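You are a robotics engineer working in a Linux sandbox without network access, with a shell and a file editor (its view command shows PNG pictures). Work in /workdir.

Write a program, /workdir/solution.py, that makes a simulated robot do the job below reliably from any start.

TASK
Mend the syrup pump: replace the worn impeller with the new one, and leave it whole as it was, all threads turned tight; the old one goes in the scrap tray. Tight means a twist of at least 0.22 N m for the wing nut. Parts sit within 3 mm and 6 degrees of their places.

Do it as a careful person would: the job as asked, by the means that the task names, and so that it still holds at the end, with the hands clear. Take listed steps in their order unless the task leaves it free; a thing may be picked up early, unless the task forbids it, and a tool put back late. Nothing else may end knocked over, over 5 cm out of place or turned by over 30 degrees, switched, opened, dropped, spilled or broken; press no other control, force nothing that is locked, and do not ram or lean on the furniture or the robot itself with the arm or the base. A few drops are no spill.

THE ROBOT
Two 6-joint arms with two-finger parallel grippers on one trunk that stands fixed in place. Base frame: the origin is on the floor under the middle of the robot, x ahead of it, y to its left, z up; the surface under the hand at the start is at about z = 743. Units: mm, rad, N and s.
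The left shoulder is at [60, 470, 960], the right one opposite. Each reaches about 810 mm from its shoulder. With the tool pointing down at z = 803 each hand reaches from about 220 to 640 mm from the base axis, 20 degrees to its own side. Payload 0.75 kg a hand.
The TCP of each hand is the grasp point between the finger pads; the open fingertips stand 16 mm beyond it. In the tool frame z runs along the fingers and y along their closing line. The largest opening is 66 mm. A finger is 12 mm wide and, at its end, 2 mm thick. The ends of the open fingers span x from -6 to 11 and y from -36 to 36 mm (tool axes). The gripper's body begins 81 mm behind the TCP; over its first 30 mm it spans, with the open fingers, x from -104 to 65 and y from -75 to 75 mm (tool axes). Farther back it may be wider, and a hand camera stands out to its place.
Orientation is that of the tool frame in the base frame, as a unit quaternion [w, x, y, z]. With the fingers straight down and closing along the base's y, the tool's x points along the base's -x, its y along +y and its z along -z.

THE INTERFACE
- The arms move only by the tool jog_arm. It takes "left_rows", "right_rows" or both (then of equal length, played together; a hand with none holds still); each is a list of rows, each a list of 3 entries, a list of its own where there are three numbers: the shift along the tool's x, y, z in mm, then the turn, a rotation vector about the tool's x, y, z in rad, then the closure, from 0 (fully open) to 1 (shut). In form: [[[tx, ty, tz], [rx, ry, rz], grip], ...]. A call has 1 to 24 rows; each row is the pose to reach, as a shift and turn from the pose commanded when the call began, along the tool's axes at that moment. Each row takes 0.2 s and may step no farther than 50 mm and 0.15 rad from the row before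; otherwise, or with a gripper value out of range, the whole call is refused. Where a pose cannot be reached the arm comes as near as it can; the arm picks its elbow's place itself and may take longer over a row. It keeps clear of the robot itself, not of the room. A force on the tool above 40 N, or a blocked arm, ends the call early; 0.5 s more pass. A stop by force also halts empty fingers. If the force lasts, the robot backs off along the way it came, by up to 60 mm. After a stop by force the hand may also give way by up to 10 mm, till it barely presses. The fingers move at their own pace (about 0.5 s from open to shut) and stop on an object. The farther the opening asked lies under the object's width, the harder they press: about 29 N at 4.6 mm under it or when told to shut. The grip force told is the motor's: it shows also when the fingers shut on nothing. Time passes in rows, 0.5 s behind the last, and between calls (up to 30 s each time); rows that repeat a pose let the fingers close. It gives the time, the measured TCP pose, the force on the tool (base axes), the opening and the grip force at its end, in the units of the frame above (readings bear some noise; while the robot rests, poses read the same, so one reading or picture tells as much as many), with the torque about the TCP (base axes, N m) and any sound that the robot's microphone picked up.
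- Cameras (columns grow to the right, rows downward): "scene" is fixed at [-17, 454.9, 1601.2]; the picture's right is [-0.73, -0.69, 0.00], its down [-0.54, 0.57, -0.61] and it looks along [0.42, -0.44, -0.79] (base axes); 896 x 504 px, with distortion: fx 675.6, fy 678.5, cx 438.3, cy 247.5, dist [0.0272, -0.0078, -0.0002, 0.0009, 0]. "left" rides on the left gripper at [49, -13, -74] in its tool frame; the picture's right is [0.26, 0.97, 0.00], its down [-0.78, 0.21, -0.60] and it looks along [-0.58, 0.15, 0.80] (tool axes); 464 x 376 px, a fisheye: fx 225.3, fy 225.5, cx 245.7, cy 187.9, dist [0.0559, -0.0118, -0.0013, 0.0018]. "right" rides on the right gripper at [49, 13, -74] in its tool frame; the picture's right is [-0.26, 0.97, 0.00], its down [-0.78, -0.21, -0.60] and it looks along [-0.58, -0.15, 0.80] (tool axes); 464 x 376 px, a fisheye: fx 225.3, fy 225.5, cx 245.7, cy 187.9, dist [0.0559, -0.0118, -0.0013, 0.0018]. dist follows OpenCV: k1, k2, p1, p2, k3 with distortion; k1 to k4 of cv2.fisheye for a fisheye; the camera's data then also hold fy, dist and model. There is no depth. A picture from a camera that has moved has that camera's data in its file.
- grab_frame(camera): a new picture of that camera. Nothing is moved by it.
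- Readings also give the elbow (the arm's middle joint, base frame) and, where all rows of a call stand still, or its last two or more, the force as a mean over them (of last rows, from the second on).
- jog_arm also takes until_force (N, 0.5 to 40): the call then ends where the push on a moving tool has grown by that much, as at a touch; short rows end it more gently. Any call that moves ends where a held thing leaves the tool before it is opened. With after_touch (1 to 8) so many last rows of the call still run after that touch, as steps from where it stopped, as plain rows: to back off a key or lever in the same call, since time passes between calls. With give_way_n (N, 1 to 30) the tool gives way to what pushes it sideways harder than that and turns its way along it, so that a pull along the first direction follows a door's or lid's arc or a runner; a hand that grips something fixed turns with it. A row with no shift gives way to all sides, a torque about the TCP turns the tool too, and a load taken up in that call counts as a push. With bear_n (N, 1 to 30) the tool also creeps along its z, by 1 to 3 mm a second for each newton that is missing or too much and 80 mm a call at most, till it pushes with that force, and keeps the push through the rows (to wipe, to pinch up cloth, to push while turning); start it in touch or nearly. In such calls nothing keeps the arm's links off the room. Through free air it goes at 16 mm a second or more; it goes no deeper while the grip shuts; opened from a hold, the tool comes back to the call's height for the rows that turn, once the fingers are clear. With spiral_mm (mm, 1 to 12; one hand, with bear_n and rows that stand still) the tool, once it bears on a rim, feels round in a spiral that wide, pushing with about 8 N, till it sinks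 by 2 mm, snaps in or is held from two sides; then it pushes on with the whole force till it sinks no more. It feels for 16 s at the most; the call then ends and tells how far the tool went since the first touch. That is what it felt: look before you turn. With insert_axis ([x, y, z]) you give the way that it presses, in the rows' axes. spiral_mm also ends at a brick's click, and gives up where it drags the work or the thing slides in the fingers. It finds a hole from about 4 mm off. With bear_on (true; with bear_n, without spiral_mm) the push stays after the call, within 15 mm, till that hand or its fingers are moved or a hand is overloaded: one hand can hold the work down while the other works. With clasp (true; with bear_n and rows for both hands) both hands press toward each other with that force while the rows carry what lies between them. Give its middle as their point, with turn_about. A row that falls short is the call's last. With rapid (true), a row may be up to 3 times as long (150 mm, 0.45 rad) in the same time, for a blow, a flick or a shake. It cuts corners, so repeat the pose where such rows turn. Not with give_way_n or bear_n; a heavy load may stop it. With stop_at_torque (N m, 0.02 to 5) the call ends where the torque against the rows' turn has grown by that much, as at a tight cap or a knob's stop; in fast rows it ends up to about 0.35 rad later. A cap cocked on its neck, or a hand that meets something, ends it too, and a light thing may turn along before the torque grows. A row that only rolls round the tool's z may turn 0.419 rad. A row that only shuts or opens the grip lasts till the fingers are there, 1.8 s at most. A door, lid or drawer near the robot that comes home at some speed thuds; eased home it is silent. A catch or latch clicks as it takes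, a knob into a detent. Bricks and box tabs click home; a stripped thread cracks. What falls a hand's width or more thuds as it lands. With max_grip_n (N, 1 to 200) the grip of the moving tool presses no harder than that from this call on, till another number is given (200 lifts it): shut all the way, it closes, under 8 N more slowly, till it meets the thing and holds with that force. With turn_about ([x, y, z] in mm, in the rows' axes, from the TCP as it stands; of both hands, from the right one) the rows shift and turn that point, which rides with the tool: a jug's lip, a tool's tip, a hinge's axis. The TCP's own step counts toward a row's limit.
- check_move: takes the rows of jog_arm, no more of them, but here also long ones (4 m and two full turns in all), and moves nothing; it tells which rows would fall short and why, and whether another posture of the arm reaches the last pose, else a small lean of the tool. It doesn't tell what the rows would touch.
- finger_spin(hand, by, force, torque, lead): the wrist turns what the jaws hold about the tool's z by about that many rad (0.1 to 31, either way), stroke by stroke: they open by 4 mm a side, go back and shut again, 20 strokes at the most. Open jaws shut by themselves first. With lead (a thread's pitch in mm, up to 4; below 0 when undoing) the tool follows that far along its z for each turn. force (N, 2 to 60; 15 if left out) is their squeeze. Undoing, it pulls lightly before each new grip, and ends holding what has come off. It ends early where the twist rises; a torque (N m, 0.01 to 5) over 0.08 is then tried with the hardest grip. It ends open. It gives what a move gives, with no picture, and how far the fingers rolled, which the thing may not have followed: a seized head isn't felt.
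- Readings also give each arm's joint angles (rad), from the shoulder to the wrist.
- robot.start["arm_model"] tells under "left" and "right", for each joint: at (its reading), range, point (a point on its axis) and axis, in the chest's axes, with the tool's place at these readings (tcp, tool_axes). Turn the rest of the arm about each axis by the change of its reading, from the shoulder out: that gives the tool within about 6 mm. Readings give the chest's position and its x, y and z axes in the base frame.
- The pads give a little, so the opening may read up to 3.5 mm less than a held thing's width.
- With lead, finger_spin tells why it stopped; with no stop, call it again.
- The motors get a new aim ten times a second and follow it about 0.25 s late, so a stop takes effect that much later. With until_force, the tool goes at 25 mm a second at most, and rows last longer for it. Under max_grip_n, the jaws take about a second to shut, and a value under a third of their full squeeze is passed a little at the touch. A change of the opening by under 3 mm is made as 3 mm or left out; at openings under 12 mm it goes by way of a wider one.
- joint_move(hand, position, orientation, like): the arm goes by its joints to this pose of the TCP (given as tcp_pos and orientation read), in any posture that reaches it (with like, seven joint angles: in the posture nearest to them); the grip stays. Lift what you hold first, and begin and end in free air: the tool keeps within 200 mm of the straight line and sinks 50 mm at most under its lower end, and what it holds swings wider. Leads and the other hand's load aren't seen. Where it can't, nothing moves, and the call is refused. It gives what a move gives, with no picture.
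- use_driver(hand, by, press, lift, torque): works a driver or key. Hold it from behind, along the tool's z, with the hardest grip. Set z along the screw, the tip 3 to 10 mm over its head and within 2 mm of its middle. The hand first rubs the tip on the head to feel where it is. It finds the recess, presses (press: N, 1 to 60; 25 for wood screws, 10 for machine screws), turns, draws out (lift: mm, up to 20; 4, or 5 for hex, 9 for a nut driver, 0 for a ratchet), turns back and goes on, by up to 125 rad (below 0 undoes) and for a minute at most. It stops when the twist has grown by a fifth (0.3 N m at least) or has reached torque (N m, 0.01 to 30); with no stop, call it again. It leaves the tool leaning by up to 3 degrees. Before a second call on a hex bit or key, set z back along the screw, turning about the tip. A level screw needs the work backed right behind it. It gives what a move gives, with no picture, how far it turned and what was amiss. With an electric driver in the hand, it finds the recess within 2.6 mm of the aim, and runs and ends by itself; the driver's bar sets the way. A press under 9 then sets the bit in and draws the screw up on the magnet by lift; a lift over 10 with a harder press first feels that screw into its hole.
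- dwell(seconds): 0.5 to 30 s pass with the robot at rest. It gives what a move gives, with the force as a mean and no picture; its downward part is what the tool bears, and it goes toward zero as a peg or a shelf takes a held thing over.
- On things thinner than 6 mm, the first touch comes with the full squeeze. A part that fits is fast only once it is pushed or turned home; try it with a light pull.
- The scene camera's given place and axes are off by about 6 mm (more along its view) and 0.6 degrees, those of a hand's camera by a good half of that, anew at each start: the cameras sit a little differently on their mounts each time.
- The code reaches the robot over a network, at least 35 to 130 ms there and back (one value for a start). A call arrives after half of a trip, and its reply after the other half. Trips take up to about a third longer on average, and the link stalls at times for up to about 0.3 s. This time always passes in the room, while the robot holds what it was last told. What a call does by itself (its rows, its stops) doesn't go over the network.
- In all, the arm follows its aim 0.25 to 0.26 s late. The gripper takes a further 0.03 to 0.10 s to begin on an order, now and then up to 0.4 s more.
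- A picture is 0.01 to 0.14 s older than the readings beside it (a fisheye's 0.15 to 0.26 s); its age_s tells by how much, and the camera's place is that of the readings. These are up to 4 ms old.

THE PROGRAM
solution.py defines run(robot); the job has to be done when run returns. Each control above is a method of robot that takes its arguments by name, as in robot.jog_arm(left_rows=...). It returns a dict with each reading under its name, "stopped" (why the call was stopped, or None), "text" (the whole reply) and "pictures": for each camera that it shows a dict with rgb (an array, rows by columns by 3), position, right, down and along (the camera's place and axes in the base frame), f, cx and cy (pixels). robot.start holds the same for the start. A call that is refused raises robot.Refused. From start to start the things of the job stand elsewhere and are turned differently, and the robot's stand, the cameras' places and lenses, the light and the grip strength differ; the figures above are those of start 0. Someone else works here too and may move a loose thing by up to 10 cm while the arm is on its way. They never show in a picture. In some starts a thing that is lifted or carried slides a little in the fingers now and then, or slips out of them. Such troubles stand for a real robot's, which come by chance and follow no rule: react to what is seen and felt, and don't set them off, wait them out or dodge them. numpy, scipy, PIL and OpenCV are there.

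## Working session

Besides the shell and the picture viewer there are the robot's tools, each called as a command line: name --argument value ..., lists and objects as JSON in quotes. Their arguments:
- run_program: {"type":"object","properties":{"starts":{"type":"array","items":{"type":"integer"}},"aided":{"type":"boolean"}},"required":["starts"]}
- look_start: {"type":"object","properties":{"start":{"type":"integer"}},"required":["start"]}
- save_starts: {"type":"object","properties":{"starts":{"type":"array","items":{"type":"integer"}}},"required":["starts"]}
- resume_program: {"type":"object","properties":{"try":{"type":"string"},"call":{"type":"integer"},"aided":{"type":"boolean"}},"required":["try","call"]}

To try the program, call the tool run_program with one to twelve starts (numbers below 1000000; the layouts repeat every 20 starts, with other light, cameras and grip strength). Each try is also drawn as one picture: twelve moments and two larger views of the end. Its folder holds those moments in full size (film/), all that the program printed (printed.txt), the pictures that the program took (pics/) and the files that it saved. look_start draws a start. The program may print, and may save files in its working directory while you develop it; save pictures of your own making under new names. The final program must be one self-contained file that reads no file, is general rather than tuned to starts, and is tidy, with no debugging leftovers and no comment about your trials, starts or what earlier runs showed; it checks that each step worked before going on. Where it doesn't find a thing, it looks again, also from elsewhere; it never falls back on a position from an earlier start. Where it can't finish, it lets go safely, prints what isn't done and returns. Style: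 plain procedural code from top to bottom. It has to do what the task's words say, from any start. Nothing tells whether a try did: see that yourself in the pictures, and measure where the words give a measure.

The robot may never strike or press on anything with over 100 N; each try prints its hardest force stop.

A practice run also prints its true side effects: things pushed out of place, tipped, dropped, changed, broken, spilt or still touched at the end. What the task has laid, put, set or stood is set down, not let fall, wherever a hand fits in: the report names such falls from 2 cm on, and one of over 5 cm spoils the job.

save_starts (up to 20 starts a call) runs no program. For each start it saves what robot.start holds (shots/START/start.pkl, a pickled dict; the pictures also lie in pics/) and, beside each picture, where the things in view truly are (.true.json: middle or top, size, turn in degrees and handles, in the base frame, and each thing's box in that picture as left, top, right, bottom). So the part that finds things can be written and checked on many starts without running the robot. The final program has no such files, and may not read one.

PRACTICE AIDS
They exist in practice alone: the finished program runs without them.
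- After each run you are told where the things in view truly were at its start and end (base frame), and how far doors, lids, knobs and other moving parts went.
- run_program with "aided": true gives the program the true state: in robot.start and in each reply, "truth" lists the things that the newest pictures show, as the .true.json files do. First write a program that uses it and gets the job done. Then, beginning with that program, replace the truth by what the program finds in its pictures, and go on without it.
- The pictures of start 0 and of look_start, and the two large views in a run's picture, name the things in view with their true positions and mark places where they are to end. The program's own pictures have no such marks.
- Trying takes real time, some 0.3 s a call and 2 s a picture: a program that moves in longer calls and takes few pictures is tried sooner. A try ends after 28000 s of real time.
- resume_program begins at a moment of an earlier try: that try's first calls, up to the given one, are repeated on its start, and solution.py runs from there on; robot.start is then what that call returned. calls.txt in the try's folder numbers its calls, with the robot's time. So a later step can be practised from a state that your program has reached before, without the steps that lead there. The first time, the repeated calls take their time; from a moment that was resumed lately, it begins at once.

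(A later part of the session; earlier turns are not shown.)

```bash
cd /workdir && cat src/d_motion.py src/e_calibrate.py
```

```text
# ---------------------------------------------------------------- the arms

def pointing(point, heading, lean=(0.0, 0.0)):
    """A tool pose with the fingers down and the hand camera looking toward the heading."""
    return shift(*point) @ turn(*lean[:2]) @ turn(z=heading) @ turn(y=np.pi)


def bearing(arm, point):
    return np.arctan2(point[1] - arm.shoulder[1], point[0] - arm.shoulder[0])


def stretch(arm, point):
    return norm(point[:2] - arm.shoulder[:2])


def to_polar(arm, pose):
    """Bearing, stretch, height, lean about x and y, and wrist roll of a tool pose."""
    point, back = pose[:3, 3], -pose[:3, 2]
    lean = unit(np.cross(UP, back)) * np.arctan2(norm(back[:2]), back[2])
    heading = yaw_of(turn(*-lean) @ pose @ turn(y=np.pi))
    return np.r_[bearing(arm, point), stretch(arm, point), point[2], lean[:2], wrap(heading - bearing(arm, point))]


def from_polar(arm, polar):
    point = arm.shoulder[:2] + polar[1] * np.array([np.cos(polar[0]), np.sin(polar[0])])
    return pointing([*point, polar[2]], polar[0] + polar[5], polar[3:5])


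def forward(arm, angles):
    """The tool's pose at these joint angles, and its Jacobian."""
    model, pose, points, axes = arm.model, arm.chest, [], []
    for j, angle in zip(JOINTS, angles):
        point, axis = np.array(model["point"][j]), unit(np.array(model["axis"][j]))
        points.append(apply(pose, point))
        axes.append(pose[:3, :3] @ axis)
        pose = pose @ shift(*point) @ turn(*axis * (angle - model["at"][j])) @ shift(*-point)
    pose = pose @ shift(*model["tcp"]) @ arm.tool_turn
    return pose, np.c_[np.cross(axes, pose[:3, 3] - points), 200 * np.array(axes)].T


def gap(pose, goal):
    """Shift and turn from a pose to a goal in base axes, the turn as an arc of 200 mm radius."""
    return np.r_[goal[:3, 3] - pose[:3, 3], 200 * to_six(rigid(goal @ inv(pose)))[3:]]


def joints_for(arm, pose):
    """Joint angles, elbow up, that put the tool at this pose."""
    polar = to_polar(arm, pose)
    way = np.sign(arm.model["axis"][0][2])
    angles = np.array([way * polar[0], 0.2, 1.8, 0.0, 1.1, -way * polar[5]])
    for _ in range(30):
        now, jacobian = forward(arm, angles)
        miss = gap(now, pose)
        if norm(miss) < 0.01:
            break
        angles += np.clip(np.linalg.solve(jacobian.T @ jacobian + 25 * np.eye(6), jacobian.T @ miss), -0.4, 0.4)
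    return angles


def read_pose(job, arm):
    w, x, y, z = job.reading[arm.name + "_orientation"]
    return shift(*job.reading[arm.name + "_tcp_pos"]) @ turn(*Rotation.from_quat([x, y, z, w]).as_rotvec())


def read_joints(job, arm):
    return np.array(job.reading[arm.name + "_joint angles"])[JOINTS]


def opening(job, arm):
    return job.reading[arm.name + "_grip_width"]


def joint_error(arm, angles, offsets):
    """What takes a pose as read to the pose as it truly is."""
    return forward(arm, angles + offsets)[0] @ inv(forward(arm, angles)[0])


def tool_pose(job, arm):
    return joint_error(arm, read_joints(job, arm), arm.offsets) @ read_pose(job, arm)


def push_on(job, arm, way):
    """The force that resists the tool on its way up (1) or down (-1), less the joints' friction."""
    return -way * (job.reading[arm.name + "_ft_force"][2] + 1) - max(1.3e5 * arm.drag[1], 4)


def twist_on(job, arm):
    """The torque with which the work resists being done up, with the wrist's friction in it."""
    return job.reading[arm.name + "_ft_torque"][2]


def make_arm(job, name):
    """An arm's model and state.

    offsets take its joint readings to the truth, and bias takes wanted readings to commands.
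    drag is how far a command has to lead a joint, for each mm of stretch; way is where each last went.
    goal is the true pose last asked for, and aim the pose that was commanded for it.
    """
    model = job.reading["arm_model"][name]
    chest = shift(*job.reading["chest position"]) @ turn(*to_six_of_axes(job.reading["chest axes"]))
    arm = SimpleNamespace(
        name=name, model=model, chest=chest, tool_turn=turn(*to_six_of_axes(model["tool_axes"])),
        shoulder=apply(chest, model["point"][1]), offsets=np.zeros(6), calibration=np.zeros(6),
        drag=np.zeros(6), width=66.0, cast=None, parked=False, load=None)
    accept_pose(job, arm)
    arm.given_mount = inv(arm.aim) @ make_view(job.reading["pictures"][name]).camera
    arm.mount = arm.given_mount
    return arm


def accept_pose(job, arm):
    """Start commanding afresh from where the arm stands."""
    arm.aim, arm.goal, arm.trail = read_pose(job, arm), tool_pose(job, arm), read_joints(job, arm)
    arm.bias, arm.way = np.zeros(6), np.zeros(6)


def to_six_of_axes(axes):
    return Rotation.from_matrix(np.transpose(axes)).as_rotvec()


def call(job, control, **arguments):
    reply = getattr(job.robot, control)(**arguments)
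    if "left_tcp_pos" in reply:
        job.reading = reply
    return reply


def jog(job, arm, aims, **options):
    """Play commanded poses, one a row. Raises Stopped if the robot ends them early."""
    for k in range(0, len(aims), 24):
        steps = [to_six(inv(arm.aim) @ aim).round(5) for aim in aims[k:k + 24]]
        rows = [[s[:3].tolist(), s[3:].tolist(), float(np.clip(1 - arm.width / 66, 0, 1))] for s in steps]
        reply = call(job, "jog_arm", **{arm.name + "_rows": rows}, **options)
        arm.aim = arm.aim @ to_pose(steps[-1])
        if reply["stopped"] or "out of reach" in reply["text"]:
            accept_pose(job, arm)
            raise Stopped(reply["stopped"] or "the %s arm fell short" % arm.name)


def drive(job, arm, poses, rest=1, press=0.0):
    """Go through true poses, one a row, leading the joints by their drag and by an upward press. Then rest."""
    aims, strain = [], press * GIVE * forward(arm, read_joints(job, arm))[1][2]
    for pose in poses:
        angles = joints_for(arm, pose) - arm.offsets + arm.bias
        arm.way = np.where(abs(angles - arm.trail) > 0.0011, np.sign(angles - arm.trail), arm.way)
        arm.trail = np.clip(arm.trail, angles - 0.001, angles + 0.001)
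        aim = forward(arm, angles + strain + arm.way * arm.drag * stretch(arm, pose[:3, 3]))[0]
        last = (aims or [arm.aim])[-1]
        step = to_six(inv(last) @ aim)
        count = int(max(norm(step[:3]) / 48, norm(step[3:]) / 0.148)) + 1
        aims += [last @ to_pose(step * (k + 1) / count) for k in range(count)]
    arm.goal, arm.parked = poses[-1], False
    jog(job, arm, aims + aims[-1:] * rest)


def path(arm, start, end, step):
    """Poses from start to end, swung round the shoulder and clear of the wrist's end stop."""
    a, b = to_polar(arm, start), to_polar(arm, end)
    d = b - a
    length = norm(d[:3] * [max(a[1], b[1]), 1, 1])
    count = int(max(length / step, (abs(d[0] + d[5]) + norm(d[3:5])) / 0.135)) + 1
    return [from_polar(arm, a + d * (k + 1) / count) for k in range(count)]


def move(job, arm, *poses, step=25.0, rest=2):
    """Go through these true poses, easing into the last."""
    rows = [arm.goal]
    for pose in poses:
        rows += path(arm, rows[-1], pose, step)
    drive(job, arm, rows[1:-1] + path(arm, *rows[-2:], min(step, 9)), rest)


def correct(job, arm, gain, height=True):
    """Add a share of the tool's miss to the bias; with the height left alone, the heavy joints rest."""
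    jacobian = forward(arm, read_joints(job, arm))[1]
    miss = gap(tool_pose(job, arm), arm.goal)
    used = np.array([True, height, height, True, True, True])
    weights = np.array([1, 1, height, 0.1, 0.1, 0.3])
    arm.bias[used] += gain * np.linalg.lstsq(jacobian[:, used] * weights[:, None], miss * weights, rcond=None)[0]


def keep_on_line(job, arm):
    """Add the tool's miss to the bias, all but its miss in height."""
    miss = gap(tool_pose(job, arm), arm.goal) * [0.6, 0.6, 0, 0.8, 0.8, 0.5]
    arm.bias += np.linalg.solve(forward(arm, read_joints(job, arm))[1], miss)


def settle(job, arm, goal, across=1.0, along=1.2, tries=8):
    """Move to a pose nearby and correct till the tool is there. Gives whether it got there."""
    for k in range(tries + 1):
        miss = gap(tool_pose(job, arm), goal)
        level = abs(miss[2]) < along and norm(miss[3:5]) < 4
        there = level and norm(miss[:2]) < across and abs(miss[5]) < 6 * across
        if there or k == tries:
            note("settle", k, miss.round(1))
            arm.bias += joints_for(arm, arm.goal) - joints_for(arm, goal)
            arm.goal = goal
            return there
        correct(job, arm, 0.75 if k else 1.0, height=k == 0 or not level)
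        move(job, arm, goal, step=8, rest=1)


def wiggle(pose, size, phase):
    """Poses that circle round this one and twist to and fro about the vertical."""
    point = pose[:3, 3]
    return [shift(*point + size * np.array([np.cos(a + phase), np.sin(a + phase), 0]))
            @ turn(z=0.025 * size * np.sin(2 * a)) @ shift(*-point) @ pose for a in np.arange(1, 8) * 0.9]


def slide(job, arm, goal, force, step=1.5, wiggles=0, way=-1):
    """Go straight down (-1) or up (1) to a pose with about this force at most, wiggling where the way is barred.

    Gives how far short it ends; the tool then still presses.
    """
    short, press, barred, stuck = way * gap(tool_pose(job, arm), goal)[2], 0.0, 0, False
    while short > 0 and barred < wiggles + 2 and abs(job.reading[arm.name + "_ft_force"][2]) < 34:
        if press < 5 and not stuck:
            keep_on_line(job, arm)
        pose = shift(z=way * (step - short)) @ goal
        shake = wiggle(pose, min(1 + 0.4 * barred, 3.5), 2.4 * barred) if wiggles and stuck else []
        drive(job, arm, [*shake, pose], rest=1, press=way * press)
        gain, spare = short - way * gap(tool_pose(job, arm), goal)[2], force - push_on(job, arm, way)
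        note("slide", round(press, 1), barred, gap(goal, tool_pose(job, arm)).round(1)[:3], job.reading[arm.name + "_ft_force"])
        short, press = short - gain, np.clip(press + min(step - 0.7 * gain, spare), 0, force + 10)
        stuck = spare < 1.5 or press == force + 10
        barred += stuck and gain < step / 2
    return max(short, 0)


def ease(job, arm):
    """Stop pressing, and stay at this height."""
    drive(job, arm, [shift(z=-gap(tool_pose(job, arm), arm.goal)[2]) @ arm.goal])


def roll(job, arm, angle, step=0.4, **options):
    """Roll the wrist; a positive angle does a right-hand thread up."""
    count = int(abs(angle) / step) + 1
    arm.goal = arm.goal @ turn(z=angle)
    jog(job, arm, [arm.aim @ turn(z=angle * k / count) for k in [*range(1, count + 1), count]], **options)


def set_opening(job, arm, width, **options):
    arm.width = width
    jog(job, arm, [arm.aim], **options)
    return opening(job, arm)


def overreach(arm, pose):
    """How much too far out a tool pose lies for the arm; below zero it is in reach."""
    wrist = apply(pose, [0, 0, -200]) - arm.shoulder
    return norm(wrist[:2]) - np.sqrt(590 ** 2 - wrist[2] ** 2)


def raised(arm, pose, height):
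    """The pose at this height at least, drawn in toward the shoulder as far as that needs."""
    pose = shift(z=max(height - pose[2, 3], 0)) @ pose
    return shift(*unit(arm.shoulder[:2] - pose[:2, 3]) * max(overreach(arm, pose), 0)) @ pose


def travel(job, arm, goal):
    """Go up, across and down to a pose, with the other arm out of the way."""
    for other in job.arms:
        if other is not arm:
            park(job, other)
    clear = job.pump[2, 3] + 95
    if norm(gap(arm.goal, goal)[:2]) < 40:
        clear = min(clear, max(arm.goal[2, 3], goal[2, 3]))
    move(job, arm, raised(arm, arm.goal, clear), raised(arm, goal, clear), raised(arm, goal, 0), step=30, rest=3)


def park(job, arm):
    if arm.parked:
        return
    home = pointing(arm.shoulder + [270, 90 * SIDE[arm.name], 90], 0.0)
    move(job, arm, raised(arm, arm.goal, job.pump[2, 3] + 110), home, step=35, rest=0)
    arm.parked = True


# ---------------------------------------------------------------- looking and calibrating

def finger_poses(width):
    return [np.diag([1.0, side, 1.0, 1.0]) @ shift(y=width / 2) for side in (1, -1)]


def look(job, arm):
    """A new view from the arm's camera, placed where that camera truly is."""
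    picture = call(job, "grab_frame", camera=arm.name)["pictures"][arm.name]
    view = make_view(picture, arm.cast)
    view.arm, view.joints, view.width = arm, read_joints(job, arm), opening(job, arm)
    view.read = view.camera @ inv(arm.given_mount)
    place_view(view)
    return view


def place_view(view):
    arm = view.arm
    view.tool = joint_error(arm, view.joints, arm.offsets) @ view.read
    view.camera = view.tool @ arm.mount
    view.blockers = [(FINGER_BULK, view.tool @ pose) for pose in finger_poses(view.width - 1)]


def carried(view):
    """What the hand holds, as a list of bodies that hide part of the view."""
    load = view.arm.load
    return [(load.shape, view.tool @ load.held)] if load else []


def calibrate_mount(job, arm):
    """Find how the camera sits on the hand, from the outline of the fingers."""
    spread = np.array([3, 3, 4, 0.005, 0.005, 0.005])
    random = np.random.default_rng(0)
    total, weighted, good = np.diag(spread ** -2.0), np.zeros(6), 0
    for width in (30, 66, 40, 55, 20, 66):
        set_opening(job, arm, width)
        view = look(job, arm)
        view.camera, view.blockers = arm.given_mount, []
        sights = []
        for pose in finger_poses(view.width):
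            edges = outline(view, FINGER, pose)
            tip = edges[:, 2] > 15
            edges = edges[(edges[:, 2] > -22) & (tip | ((edges[:, 0] > 0) == (abs(edges[:, 4]) > 0.2)))]
            sights.append((edges, lambda x, pose=pose: view.camera @ to_pose(x) @ inv(view.camera) @ pose))
        x, share, info = max((fit_outline(view, sights, spread, (20, 12, 8, 4, 2, 2), random.normal(0, spread), 0.5)
                              for _ in range(15)), key=lambda fit: fit[1])
        note("mount", arm.name, x, share)
        if share > 0.55:
            total, weighted, good = total + info, weighted + (info + np.diag(spread ** -2.0)) @ x, good + 1
        if good == 2:
            arm.mount = arm.given_mount @ inv(to_pose(np.linalg.solve(total, weighted)))
            return
    raise Failed("the %s camera doesn't show its fingers" % arm.name)


def adjust(job):
    """Solve for the pump's pose and scale and the arms' joint offsets over all sightings."""
    spread = np.radians([1.5, 0.5, 0.5, 3, 3, 3])
    slack = np.diag([0.5, 0.5, 0.5, 0.003, 0.003, 0.003]) ** 2
    roots = [np.linalg.cholesky(inv(inv(v.info + np.eye(6) * 1e-3) + slack)).T for v in job.sightings]

    def misses(x):
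        found = [x[5:11] / spread, x[11:] / spread, [(x[4] - 1) / 0.04]]
        for view, root in zip(job.sightings, roots):
            offsets = x[5:11] if view.arm is job.arms[0] else x[11:]
            camera = joint_error(view.arm, view.joints, offsets) @ view.read @ view.arm.mount
            seen = view.pump.copy()
            seen[:3, 3] *= x[4]
            found.append(root @ to_six(inv(standing(x)) @ camera @ seen))
        return np.concatenate(found)

    start = np.r_[job.pump[:3, 3], yaw_of(job.pump), job.scale, job.arms[0].offsets, job.arms[1].offsets]
    x = least_squares(misses, start, loss="soft_l1", x_scale=np.r_[5, 5, 5, [0.02] * 14], max_nfev=25).x
    job.scale, job.pump = x[4], sized(standing(x), x[4])
    for arm, offsets in zip(job.arms, (x[5:11], x[11:])):
        arm.offsets = arm.calibration = offsets
    job.table = x[2] + TABLE_Z * x[4]


def sight_pump(job, arm, rough):
    """Look at the shut pump and add what is seen to the calibration."""
    view = look(job, arm)
    guess = job.pump
    if rough:
        near = np.arange(-48, 49, 4)
        places = grid(near, near, [-24, -12, 0, 12, 24], np.arange(-0.2, 0.21, 0.05))
        places += np.r_[guess[:3, 3], yaw_of(guess)]
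        guess = sized(standing(places[pump_merit(view, places, job.scale).argmax()]), job.scale)
    spread = np.array([2, 2, 6, 0.05, 0.05, 0.03]) if rough else np.array([3, 3, 3, 0.015, 0.015, 0.015])
    pose, share, view.info = fit_shape(view, SHUT_PUMP, guess, spread, (8, 6, 4, 3, 2), tries=30 if rough else 10)
    note("sight", arm.name, share, to_six(inv(job.pump) @ pose))
    show(view, [(SHUT_PUMP, pose)])
    if share < 0.38:
        return False
    view.pump = sized(inv(view.camera) @ pose, 1 / job.scale)
    view.pump[:3, 3] /= job.scale
    job.sightings.append(view)
    adjust(job)
    if arm.cast is None:
        arm.cast = grey_of(view, pose)
    return True


def grey_of(view, pump):
    """The camera's colour cast, from the bare metal of the cover."""
    pixels = project(view, apply(inv(view.camera) @ pump, lathe([(30, 0), (36, 0), (8, 24)])))
    level = np.log(sample(view.rgb, pixels[None])[0] + 12)
    level = level[level.max(1) <= max(np.log(250), np.percentile(level.max(1), 20))]
    return np.median(level - level[:, 1:2], axis=0)


def viewpoint(arm, point, height, back, twist=0.0):
    """A tool pose above a point and short of it, from which the hand camera sees it."""
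    heading = bearing(arm, point) + twist
    way = np.array([np.cos(heading), np.sin(heading), 0])
    stand = raised(arm, pointing(point - back * way, heading), point[2] + height)[:3, 3]
    ahead = point - stand + 30 * way
    return pointing(stand, np.arctan2(ahead[1], ahead[0]))


def measure_drag(job, arm):
    """Work shoulder and elbow up and down to see how far their commands must lead them."""
    angles, nudge, leads = joints_for(arm, arm.aim), np.array([0, 0.01, 0.005, 0, 0, 0]), []
    for steps in ((-2, -4, -5, -6, -7, -7, -7), (-5, -3, -2, -1, 0, 0, 0)):
        jog(job, arm, [forward(arm, angles + k * nudge)[0] for k in steps])
        leads.append(angles + steps[-1] * nudge - read_joints(job, arm))
    arm.drag = np.clip((leads[1] - leads[0]) * [0, 0.4, 0.25, 0, 0, 0], 0, 0.025) / stretch(arm, arm.aim[:3, 3])
    note("drag", arm.name, 1000 * leads[0], 1000 * leads[1])


def calibrate(job, arm):
    """Circle the shut pump to learn where it stands and how the arm's readings are off."""
    travel(job, arm, viewpoint(arm, job.pump[:3, 3], 130, 40))
    measure_drag(job, arm)
    calibrate_mount(job, arm)
    seen = sight_pump(job, arm, True)
    for height, back, twist in ((100, 30, 1.2), (65, 20, 0.5), (60, 110, 0), (100, 30, -1.2), (65, 20, -0.4),
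                                (150, 0, 0), (90, 60, 0.8), (90, 60, -0.8)):
        move(job, arm, viewpoint(arm, job.pump[:3, 3], height if seen else 140, back, twist), rest=3)
        seen += sight_pump(job, arm, seen < 2)
        if seen == 6:
            break
    if seen < 4:
        raise Failed("the %s camera doesn't find the pump" % arm.name)


def anchor(job, arm, others=()):
    """Look at the pump and let the play in the arm's joints, or a slide of the pump, explain what is seen."""
    view = look(job, arm)
    random = np.random.default_rng(0)
    others = [*others, *carried(view)]

    def slid(x):
        return job.pump @ standing([x[6], x[7], 0, x[8]])

    def pump_at(x):
        camera = joint_error(arm, view.joints, arm.calibration + x[:6]) @ view.read @ arm.mount
        return view.camera @ inv(camera) @ slid(x)

    start, best = np.r_[arm.offsets - arm.calibration, 0, 0, 0], 0.0
    for loose, tries in ((0.05, 5), (3.0, 20)):
        if loose > 1:
            near = np.arange(-30, 31, 1.5)
            places = job.pump @ to_poses(grid(near, near, [0], [0], [0], np.arange(-0.3, 0.31, 0.025)))
            pose, share = search_shape(view, job.shape, places, [1, 1, 1, 0.005, 0.005, 0.015], others)
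            if share > max(best + 0.1, 0.42):
                job.pump = sized(standing([*pose[:2, 3], job.pump[2, 3], yaw_of(pose)]), job.scale)
        sights = [(outline(view, job.shape, job.pump, others), pump_at)]
        spread = np.array([0.003, 0.003, 0.004, 0.008, 0.008, 0.025, loose, loose, loose / 100])
        starts = [start + random.normal(0, spread) * (k > 0) for k in range(tries)]
        x, share, _ = max((fit_outline(view, sights, spread, (6, 4, 3, 2, 1.5), s) for s in starts),
                          key=lambda fit: fit[1])
        note("anchor", share, (1000 * x[:6]).round(), x[6:])
        best = max(best, share)
        if share > 0.42:
            job.pump, arm.offsets = slid(x), arm.calibration + x[:6]
            before = view.tool
            place_view(view)
            arm.goal = view.tool @ inv(before) @ arm.goal
            return view
    show(view, [(job.shape, job.pump)])
    if best < 0.3:
        raise Failed("the pump doesn't show where it stood")
    return view


def start_job(robot):
    job = SimpleNamespace(robot=robot, reading=robot.start, sightings=[], scale=1.0, shape=SHUT_PUMP,
                          ground=np.zeros((*CELLS.shape[:2], 3), np.float32))
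    job.arms = [make_arm(job, name) for name in SIDE]
    places = grid(np.arange(180, 600, 8), np.arange(-450, 450, 8), [845], np.arange(0, 6.28, 0.14))
    merit = sum(pump_merit(make_view(p), places) for p in robot.start["pictures"].values())
    job.pump = standing(places[merit.argmax()])
    return job
```

```bash
cd /workdir && cat src/f_work.py src/z_debug.py
```

```text
# ---------------------------------------------------------------- handling parts

def make_part(name, shape, hold, girth, period, seat=None, depth=0.0):
    """A part that is gripped at height hold, where it is girth wide, and that looks the same every period.

    seat is its place in the pump's frame, into which it slides by depth; pose is where it was last seen.
    """
    return SimpleNamespace(name=name, shape=shape, hold=hold, girth=girth, period=period, seat=seat, depth=depth,
                           radius=norm(shape.edges[:, :2]).max(), seated=seat is not None, pose=None, held=None)


def arm_at(job, part):
    """The arm that works at a part's seat: the right one, if it gets there with its fingers upright."""
    point = (job.pump @ part.seat)[:3, 3]
    left, right = job.arms
    return right if stretch(right, point) < max(545, stretch(left, point)) else left


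def see_part(job, view, part):
    """Update a part's pose from a close view. Gives whether it is still about there."""
    if part.seated:
        part.pose = job.pump @ part.seat
        return True
    tilt = 0.004 if tilt_of(rigid(part.pose)) < 0.06 else 0.04
    start = part.pose if tilt > 0.01 else sized(standing([*part.pose[:3, 3], yaw_of(part.pose)]), job.scale)
    near = np.arange(-12, 12.1, 1.5)
    nudges = to_poses(grid(near, near, [-4, 0, 4], [0], [0], np.arange(-3, 4) * 1.5 / part.radius))
    fits = [fit_shape(view, part.shape, start, [2.5, 2.5, 3, tilt, tilt, 0.08], (8, 6, 4, 3, 2), tries=12)[:2],
            search_shape(view, part.shape, start @ nudges, [1.5, 1.5, 3, tilt, tilt, 0.05])]
    pose, share = max(fits, key=lambda fit: fit[1])
    note("see", part.name, fits[0][1], fits[1][1], to_six(inv(part.pose) @ pose))
    show(view, [(part.shape, pose)])
    if share > 0.37:
        part.pose = pose
    return share > 0.37


def spot_part(job, view, part):
    """Search a view from high above for a loose part. Gives its likely poses with their shares."""
    sign = {"wing nut": view.gold, "worn impeller": view.brown * (1 - bare(view)),
            "new impeller": (1 - view.brown) * (1 - bare(view)), "cover": cv2.dilate(1 - bare(view), np.ones((25, 25)))}
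    points = CELLS[norm(CELLS - view.camera[:2, 3]) < 230]
    points = np.c_[points, np.full(len(points), job.table + 4)]
    tops = points + part.hold * UP
    keep = sample(cv2.blur(sign[part.name], (9, 9)), project(view, apply(inv(view.camera), tops))[:, None])[:, 0] > 0.3
    keep &= ~hidden(view, tops, [(job.shape, job.pump)])
    for other in job.parts:
        if other is not part and other.pose is not None and not other.seated:
            keep &= norm(points[:, :2] - other.pose[:2, 3]) > 20
    points, found = points[keep], []
    poses = [sized(turn(z=yaw), job.scale) for yaw in np.linspace(0, part.period, 16, endpoint=False)]
    edges = outline(SimpleNamespace(**{**vars(view), "camera": pointing([0, 0, 300], 0.0), "blockers": []}),
                    part.shape, np.eye(4))
    edges, places = edges[abs(edges[:, 5]) < 0.7], to_poses(np.c_[points, 0 * points])
    merit = np.array([edge_merit(view, edges, places @ pose, 0.8) for pose in poses]) if keep.any() else np.zeros(1)
    while len(found) < 4 and merit.max() > 0.1:
        k, j = np.unravel_index(merit.argmax(), merit.shape)
        note("merit", merit.max(), points[j])
        merit[:, norm(points - points[j]) < 8] = 0
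        tilt = 0.12 if part.shape is IMPELLER else 0.02
        start = shift(*points[j]) @ poses[k]
        found.append(fit_shape(view, part.shape, start, [2, 2, 3, tilt, tilt, 0.08], tries=10)[:2])
    return found


def stations(job, near):
    """Places from which to survey the table, the nearest first, each with its arm."""
    places = [near[:2] + step for step in ([0, 0], [0, -200], [0, 200], [110, 0], [-110, 0], [0, -400], [0, 400])]
    return [(job.arms[int(y < 0)], [np.clip(x, 340, 480), y]) for x, y in places if abs(y) < 820]


def find_part(job, part):
    """Search the table for a loose part, outward from where it was last. A doubtful find gets a closer look."""
    last = part.pose
    for arm, middle in stations(job, last[:3, 3]):
        found = [fit for view in survey(job, arm, middle) for fit in spot_part(job, view, part)]
        pose, share = max(found, key=lambda fit: fit[1], default=(None, 0))
        note("find", part.name, [(f[0][:3, 3].round(), round(float(f[1]), 2)) for f in found])
        if share < 0.27:
            continue
        turned = yaw_of(pose) - yaw_of(last)
        part.pose = pose @ turn(z=wrap(turned, part.period) - turned)
        if share > 0.5:
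            return
        travel(job, arm, viewpoint(arm, pose[:3, 3], part.hold + 65, 20))
        if see_part(job, look(job, arm), part):
            return
    part.pose = last
    raise Failed("the %s is nowhere to be seen" % part.name)


def tray_middle(job):
    """The middle of the scrap tray's floor on the map, or None."""
    red = cv2.morphologyEx(np.uint8(job.ground[..., 2] > 0.25), cv2.MORPH_OPEN, np.ones((6, 6)))
    for contour in cv2.findContours(red, cv2.RETR_EXTERNAL, cv2.CHAIN_APPROX_SIMPLE)[0]:
        if cv2.minEnclosingCircle(contour)[1] * CELL < 125:
            cv2.fillConvexPoly(red, cv2.convexHull(contour), 1)
    room = clearance(cv2.morphologyEx(red, cv2.MORPH_CLOSE, np.ones((7, 7))))
    note("tray", room.max(), CELLS[room > room.max() - 12].mean(0))
    return np.r_[CELLS[room > room.max() - 12].mean(0), job.table + 4] if room.max() > 42 else None


def find_tray(job):
    for arm, middle in stations(job, job.pump[:2, 3] + [90, 280]):
        survey(job, arm, middle)
        if tray_middle(job) is not None:
            return tray_middle(job)
    raise Failed("the scrap tray is nowhere to be seen")


def grip_pose(part, pose, heading, lean=0.0):
    """The tool pose that grips a part at this pose, the fingers leaning out toward the heading."""
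    return (rigid(pose @ shift(z=part.hold)) @ turn(z=heading - yaw_of(pose)) @ turn(y=np.pi - lean)
            @ shift(0 if part.shape is NUT else -1, 0, -10))


def heading_for(arm, part, pose, twist=0.0):
    """The heading in line with the part that comes nearest to this twist of the wrist."""
    wanted = bearing(arm, pose[:3, 3]) + twist
    return wanted + wrap(yaw_of(pose) - wanted, part.period)


def chart(job, view):
    """Enter in the map of the table how bare, blue and red it looks below this view."""
    height = view.camera[2, 3] - job.table
    points = np.dstack([CELLS, np.full(CELLS.shape[:2], job.table + 4)])
    shown = norm(CELLS - view.camera[:2, 3]) < 1.3 * height
    shown[shown] = ~hidden(view, points[shown], [(job.shape, job.pump), *carried(view)])
    shown = clearance(shown) > CELL + 0.035 * height
    pixels = project(view, apply(inv(view.camera), points[shown]))
    job.ground[shown] = sample(np.dstack([bare(view), view.blue, view.red]), pixels[:, None])[:, 0]


def survey(job, arm, middle):
    """Views of the table round a point, from high above."""
    views = []
    for back in (70, -20):
        travel(job, arm, pointing([max(middle[0] - back, 290), middle[1], job.table + 250], 0.0))
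        views.append(look(job, arm))
        chart(job, views[-1])
    return views


def on_board(job):
    return cv2.blur(job.ground[..., 1], (7, 7)) > 0.5


def room_for(job, part):
    """For each cell of the map, how far a part that stood there would be from anything else.

    The cover's ears may hang over the edge of the board.
    """
    room = clearance(job.ground[..., 0] > 0.5)
    if part.shape is COVER:
        without_lines = cv2.morphologyEx(job.ground[..., 0], cv2.MORPH_CLOSE, np.ones((5, 5)))
        room = np.where(on_board(job), np.minimum(room + 24, clearance(without_lines > 0.5)), room)
    for other in job.parts:
        if other is not part and not other.seated:
            room = np.minimum(room, norm(CELLS - other.pose[:2, 3]) - other.radius * job.scale)
    return room - part.radius * job.scale


def free_spot(job, arm, part):
    """A bare place for a part in easy reach: the cover shows best on the board, the rest on the table.

    Nuts keep off the place that the cover will need. The worn impeller goes where both arms get to it.
    """
    room, board = room_for(job, part), on_board(job)
    from_pump, from_arm = norm(CELLS - job.pump[:2, 3]), norm(CELLS - arm.shoulder[:2])
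    if part.shape is NUT and job.worn.seated:
        taken = free_spot(job, arm_at(job, job.cover), job.cover)
        room = np.minimum(room, norm(CELLS - taken[:2]) - (job.cover.radius + part.radius) * job.scale)
    if part is job.worn:
        from_arm = np.max([norm(CELLS - either.shoulder[:2]) for either in job.arms], axis=0) - 160
    fit = (room > 6) & (from_pump > 200) & (abs(from_arm - 390) < 110) & (abs(CELLS[..., 0] - 385) < 75)
    if not fit.any():
        raise Failed("there is no room to put down the " + part.name)
    cost = (0.3 * from_pump + 0.5 * abs(CELLS[..., 0] - 385) + 8 * np.maximum(30 - room, 0)
            + 2 * np.maximum(from_arm - 420, 0) + 100 * (board != (part.shape is COVER)))
    cell = np.unravel_index(np.where(fit, cost, np.inf).argmin(), cost.shape)
    return np.r_[CELLS[cell], job.table + 8 * board[cell]]


def lean_for(arm, part, pose, rise):
    """The least lean of the fingers with which the arm gets to a part at this pose and this much above it."""
    for lean in np.arange(0, 0.66, 0.02):
        if overreach(arm, shift(z=rise) @ grip_pose(part, pose, bearing(arm, pose[:3, 3]), lean)) < 0:
            return lean
    return np.inf


def shut_on(job, arm, part):
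    """Shut the fingers. Gives whether they hold the part where they should."""
    width = set_opening(job, arm, 0)
    note("shut", part.name, width, job.reading[arm.name + "_finger_force"])
    return 0.68 * part.girth < width < part.girth * job.scale + 2.5


def see_held(job, arm, view):
    """Measure how the load sits in the fingers. Gives whether it shows there."""
    part, pinch, fits = arm.load, shift(z=10), []
    centred = shift(y=-apply(part.held, [0, 0, part.hold])[1]) @ part.held
    for swings in ([0], [-0.24, -0.16, -0.08, 0.08, 0.16, 0.24]):
        slips = to_poses(grid(np.arange(-4, 4.1), [0], np.arange(-6, 12.1, 1.5), [0], swings,
                              np.arange(-7, 8) * 1.4 / part.radius))
        fits.append(search_shape(view, part.shape, view.tool @ pinch @ slips @ inv(pinch) @ centred,
                                 [1, 0.7, 1.5, 0.02, 0.02, 0.05]))
        pose, share = max(fits, key=lambda fit: fit[1])
        if share > 0.45:
            break
    note("held", share, to_six(inv(view.tool @ part.held) @ pose))
    show(view, [(part.shape, pose), (job.shape, job.pump)])
    if share > 0.35:
        part.held = inv(view.tool) @ pose
    return share > 0.35


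def pull(job, arm, rise, *forces, wiggles=0):
    """Pull on what is gripped, with these forces in turn. Gives whether it came up."""
    goal = shift(z=rise) @ tool_pose(job, arm)
    came = any(slide(job, arm, goal, force, 2.5, wiggles, way=1) == 0 for force in forces)
    ease(job, arm)
    return came


def pick_up(job, arm, part, aside=0.0, lean=0.0):
    """Grip a part, with the hand turned this far aside from it, and lift it clear."""
    if arm.load is part:
        return
    for attempt in range(5):
        arm.width = part.girth + 26
        ahead = bearing(arm, part.pose[:3, 3])
        heading = ahead + wrap(yaw_of(part.pose) + aside - ahead, 2 * np.pi if part.shape is COVER else part.period)
        slant = max(lean, lean_for(arm, part, part.pose, 12 + part.depth * part.seated))
        if slant > 1:
            raise Failed("the %s is out of reach" % part.name)
        grip = inv(part.pose) @ grip_pose(part, part.pose, heading, slant)
        travel(job, arm, shift(z=50) @ part.pose @ grip)
        for above, near in ((8, 2.0), (0, 1.1)):
            if not see_part(job, (anchor if part.seated else look)(job, arm), part):
                find_part(job, part)
                break
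            settle(job, arm, shift(z=above) @ part.pose @ grip, near, 1.3 * near, 5)
        else:
            if shut_on(job, arm, part):
                arm.load, part.held = part, inv(grip)
                if part.seated and not pull(job, arm, part.depth + 3, 10, 14, 19, 25, wiggles=6):
                    raise Failed("the %s doesn't come out" % part.name)
                part.seated = False
                move(job, arm, raised(arm, arm.goal, arm.goal[2, 3] + 30), step=12)
                return
            set_opening(job, arm, part.girth + 26)
    raise Failed("the fingers don't get hold of the " + part.name)


def let_go(job, arm):
    ease(job, arm)
    part = arm.load
    part.pose, arm.load = tool_pose(job, arm) @ part.held, None
    set_opening(job, arm, part.girth + 18)
    move(job, arm, raised(arm, arm.goal, arm.goal[2, 3] + 35), step=12)


def hover(job, arm, seat, above):
    """Bring the load exactly over its seat in the pump. Gives the tool's pose with the load seated."""
    part = arm.load
    travel(job, arm, job.pump @ shift(z=above + 22) @ seat @ inv(part.held))
    for extra, near in ((4, 1.0), (0, 0.6)):
        see_held(job, arm, anchor(job, arm))
        settle(job, arm, job.pump @ shift(z=above + extra) @ seat @ inv(part.held), near, 1.3, 5)
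    return job.pump @ seat @ inv(part.held)


def carry_over(job, arm, spot):
    """Hold the load over a spot and chart what lies round it. Gives the load's pose on the spot."""
    part = arm.load
    place = sized(standing([*spot, bearing(arm, spot) + yaw_of(turn(y=np.pi) @ part.held)]), job.scale)
    travel(job, arm, shift(z=60) @ place @ inv(part.held))
    view = look(job, arm)
    see_held(job, arm, view)
    chart(job, view)
    return place


def set_down(job, arm, place):
    """Lower the load at a place till it stands, and let go."""
    goal = place @ inv(arm.load.held)
    move(job, arm, raised(arm, shift(z=28) @ goal, 0), rest=1)
    settle(job, arm, shift(z=8) @ goal, 2.5, 2.5, 4)
    if slide(job, arm, shift(z=-18) @ goal, 6, 2) == 0:
        raise Failed("nothing bears the " + arm.load.name)
    let_go(job, arm)


def put_aside(job, arm):
    """Stand the load, if there is one, on a free spot."""
    if not arm.load:
        return
    for attempt in range(4):
        spot = free_spot(job, arm, arm.load)
        place = carry_over(job, arm, spot)
        note("aside", spot, room_for(job, arm.load)[norm(CELLS - spot[:2]) < CELL].min())
        if room_for(job, arm.load)[norm(CELLS - spot[:2]) < CELL].min() > 2:
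            set_down(job, arm, place)
            return
    raise Failed("there is no room to put down the " + arm.load.name)


def note(*a):
    pass


def show(*a, **k):
    pass


def checkpoint(*a):
    pass
```

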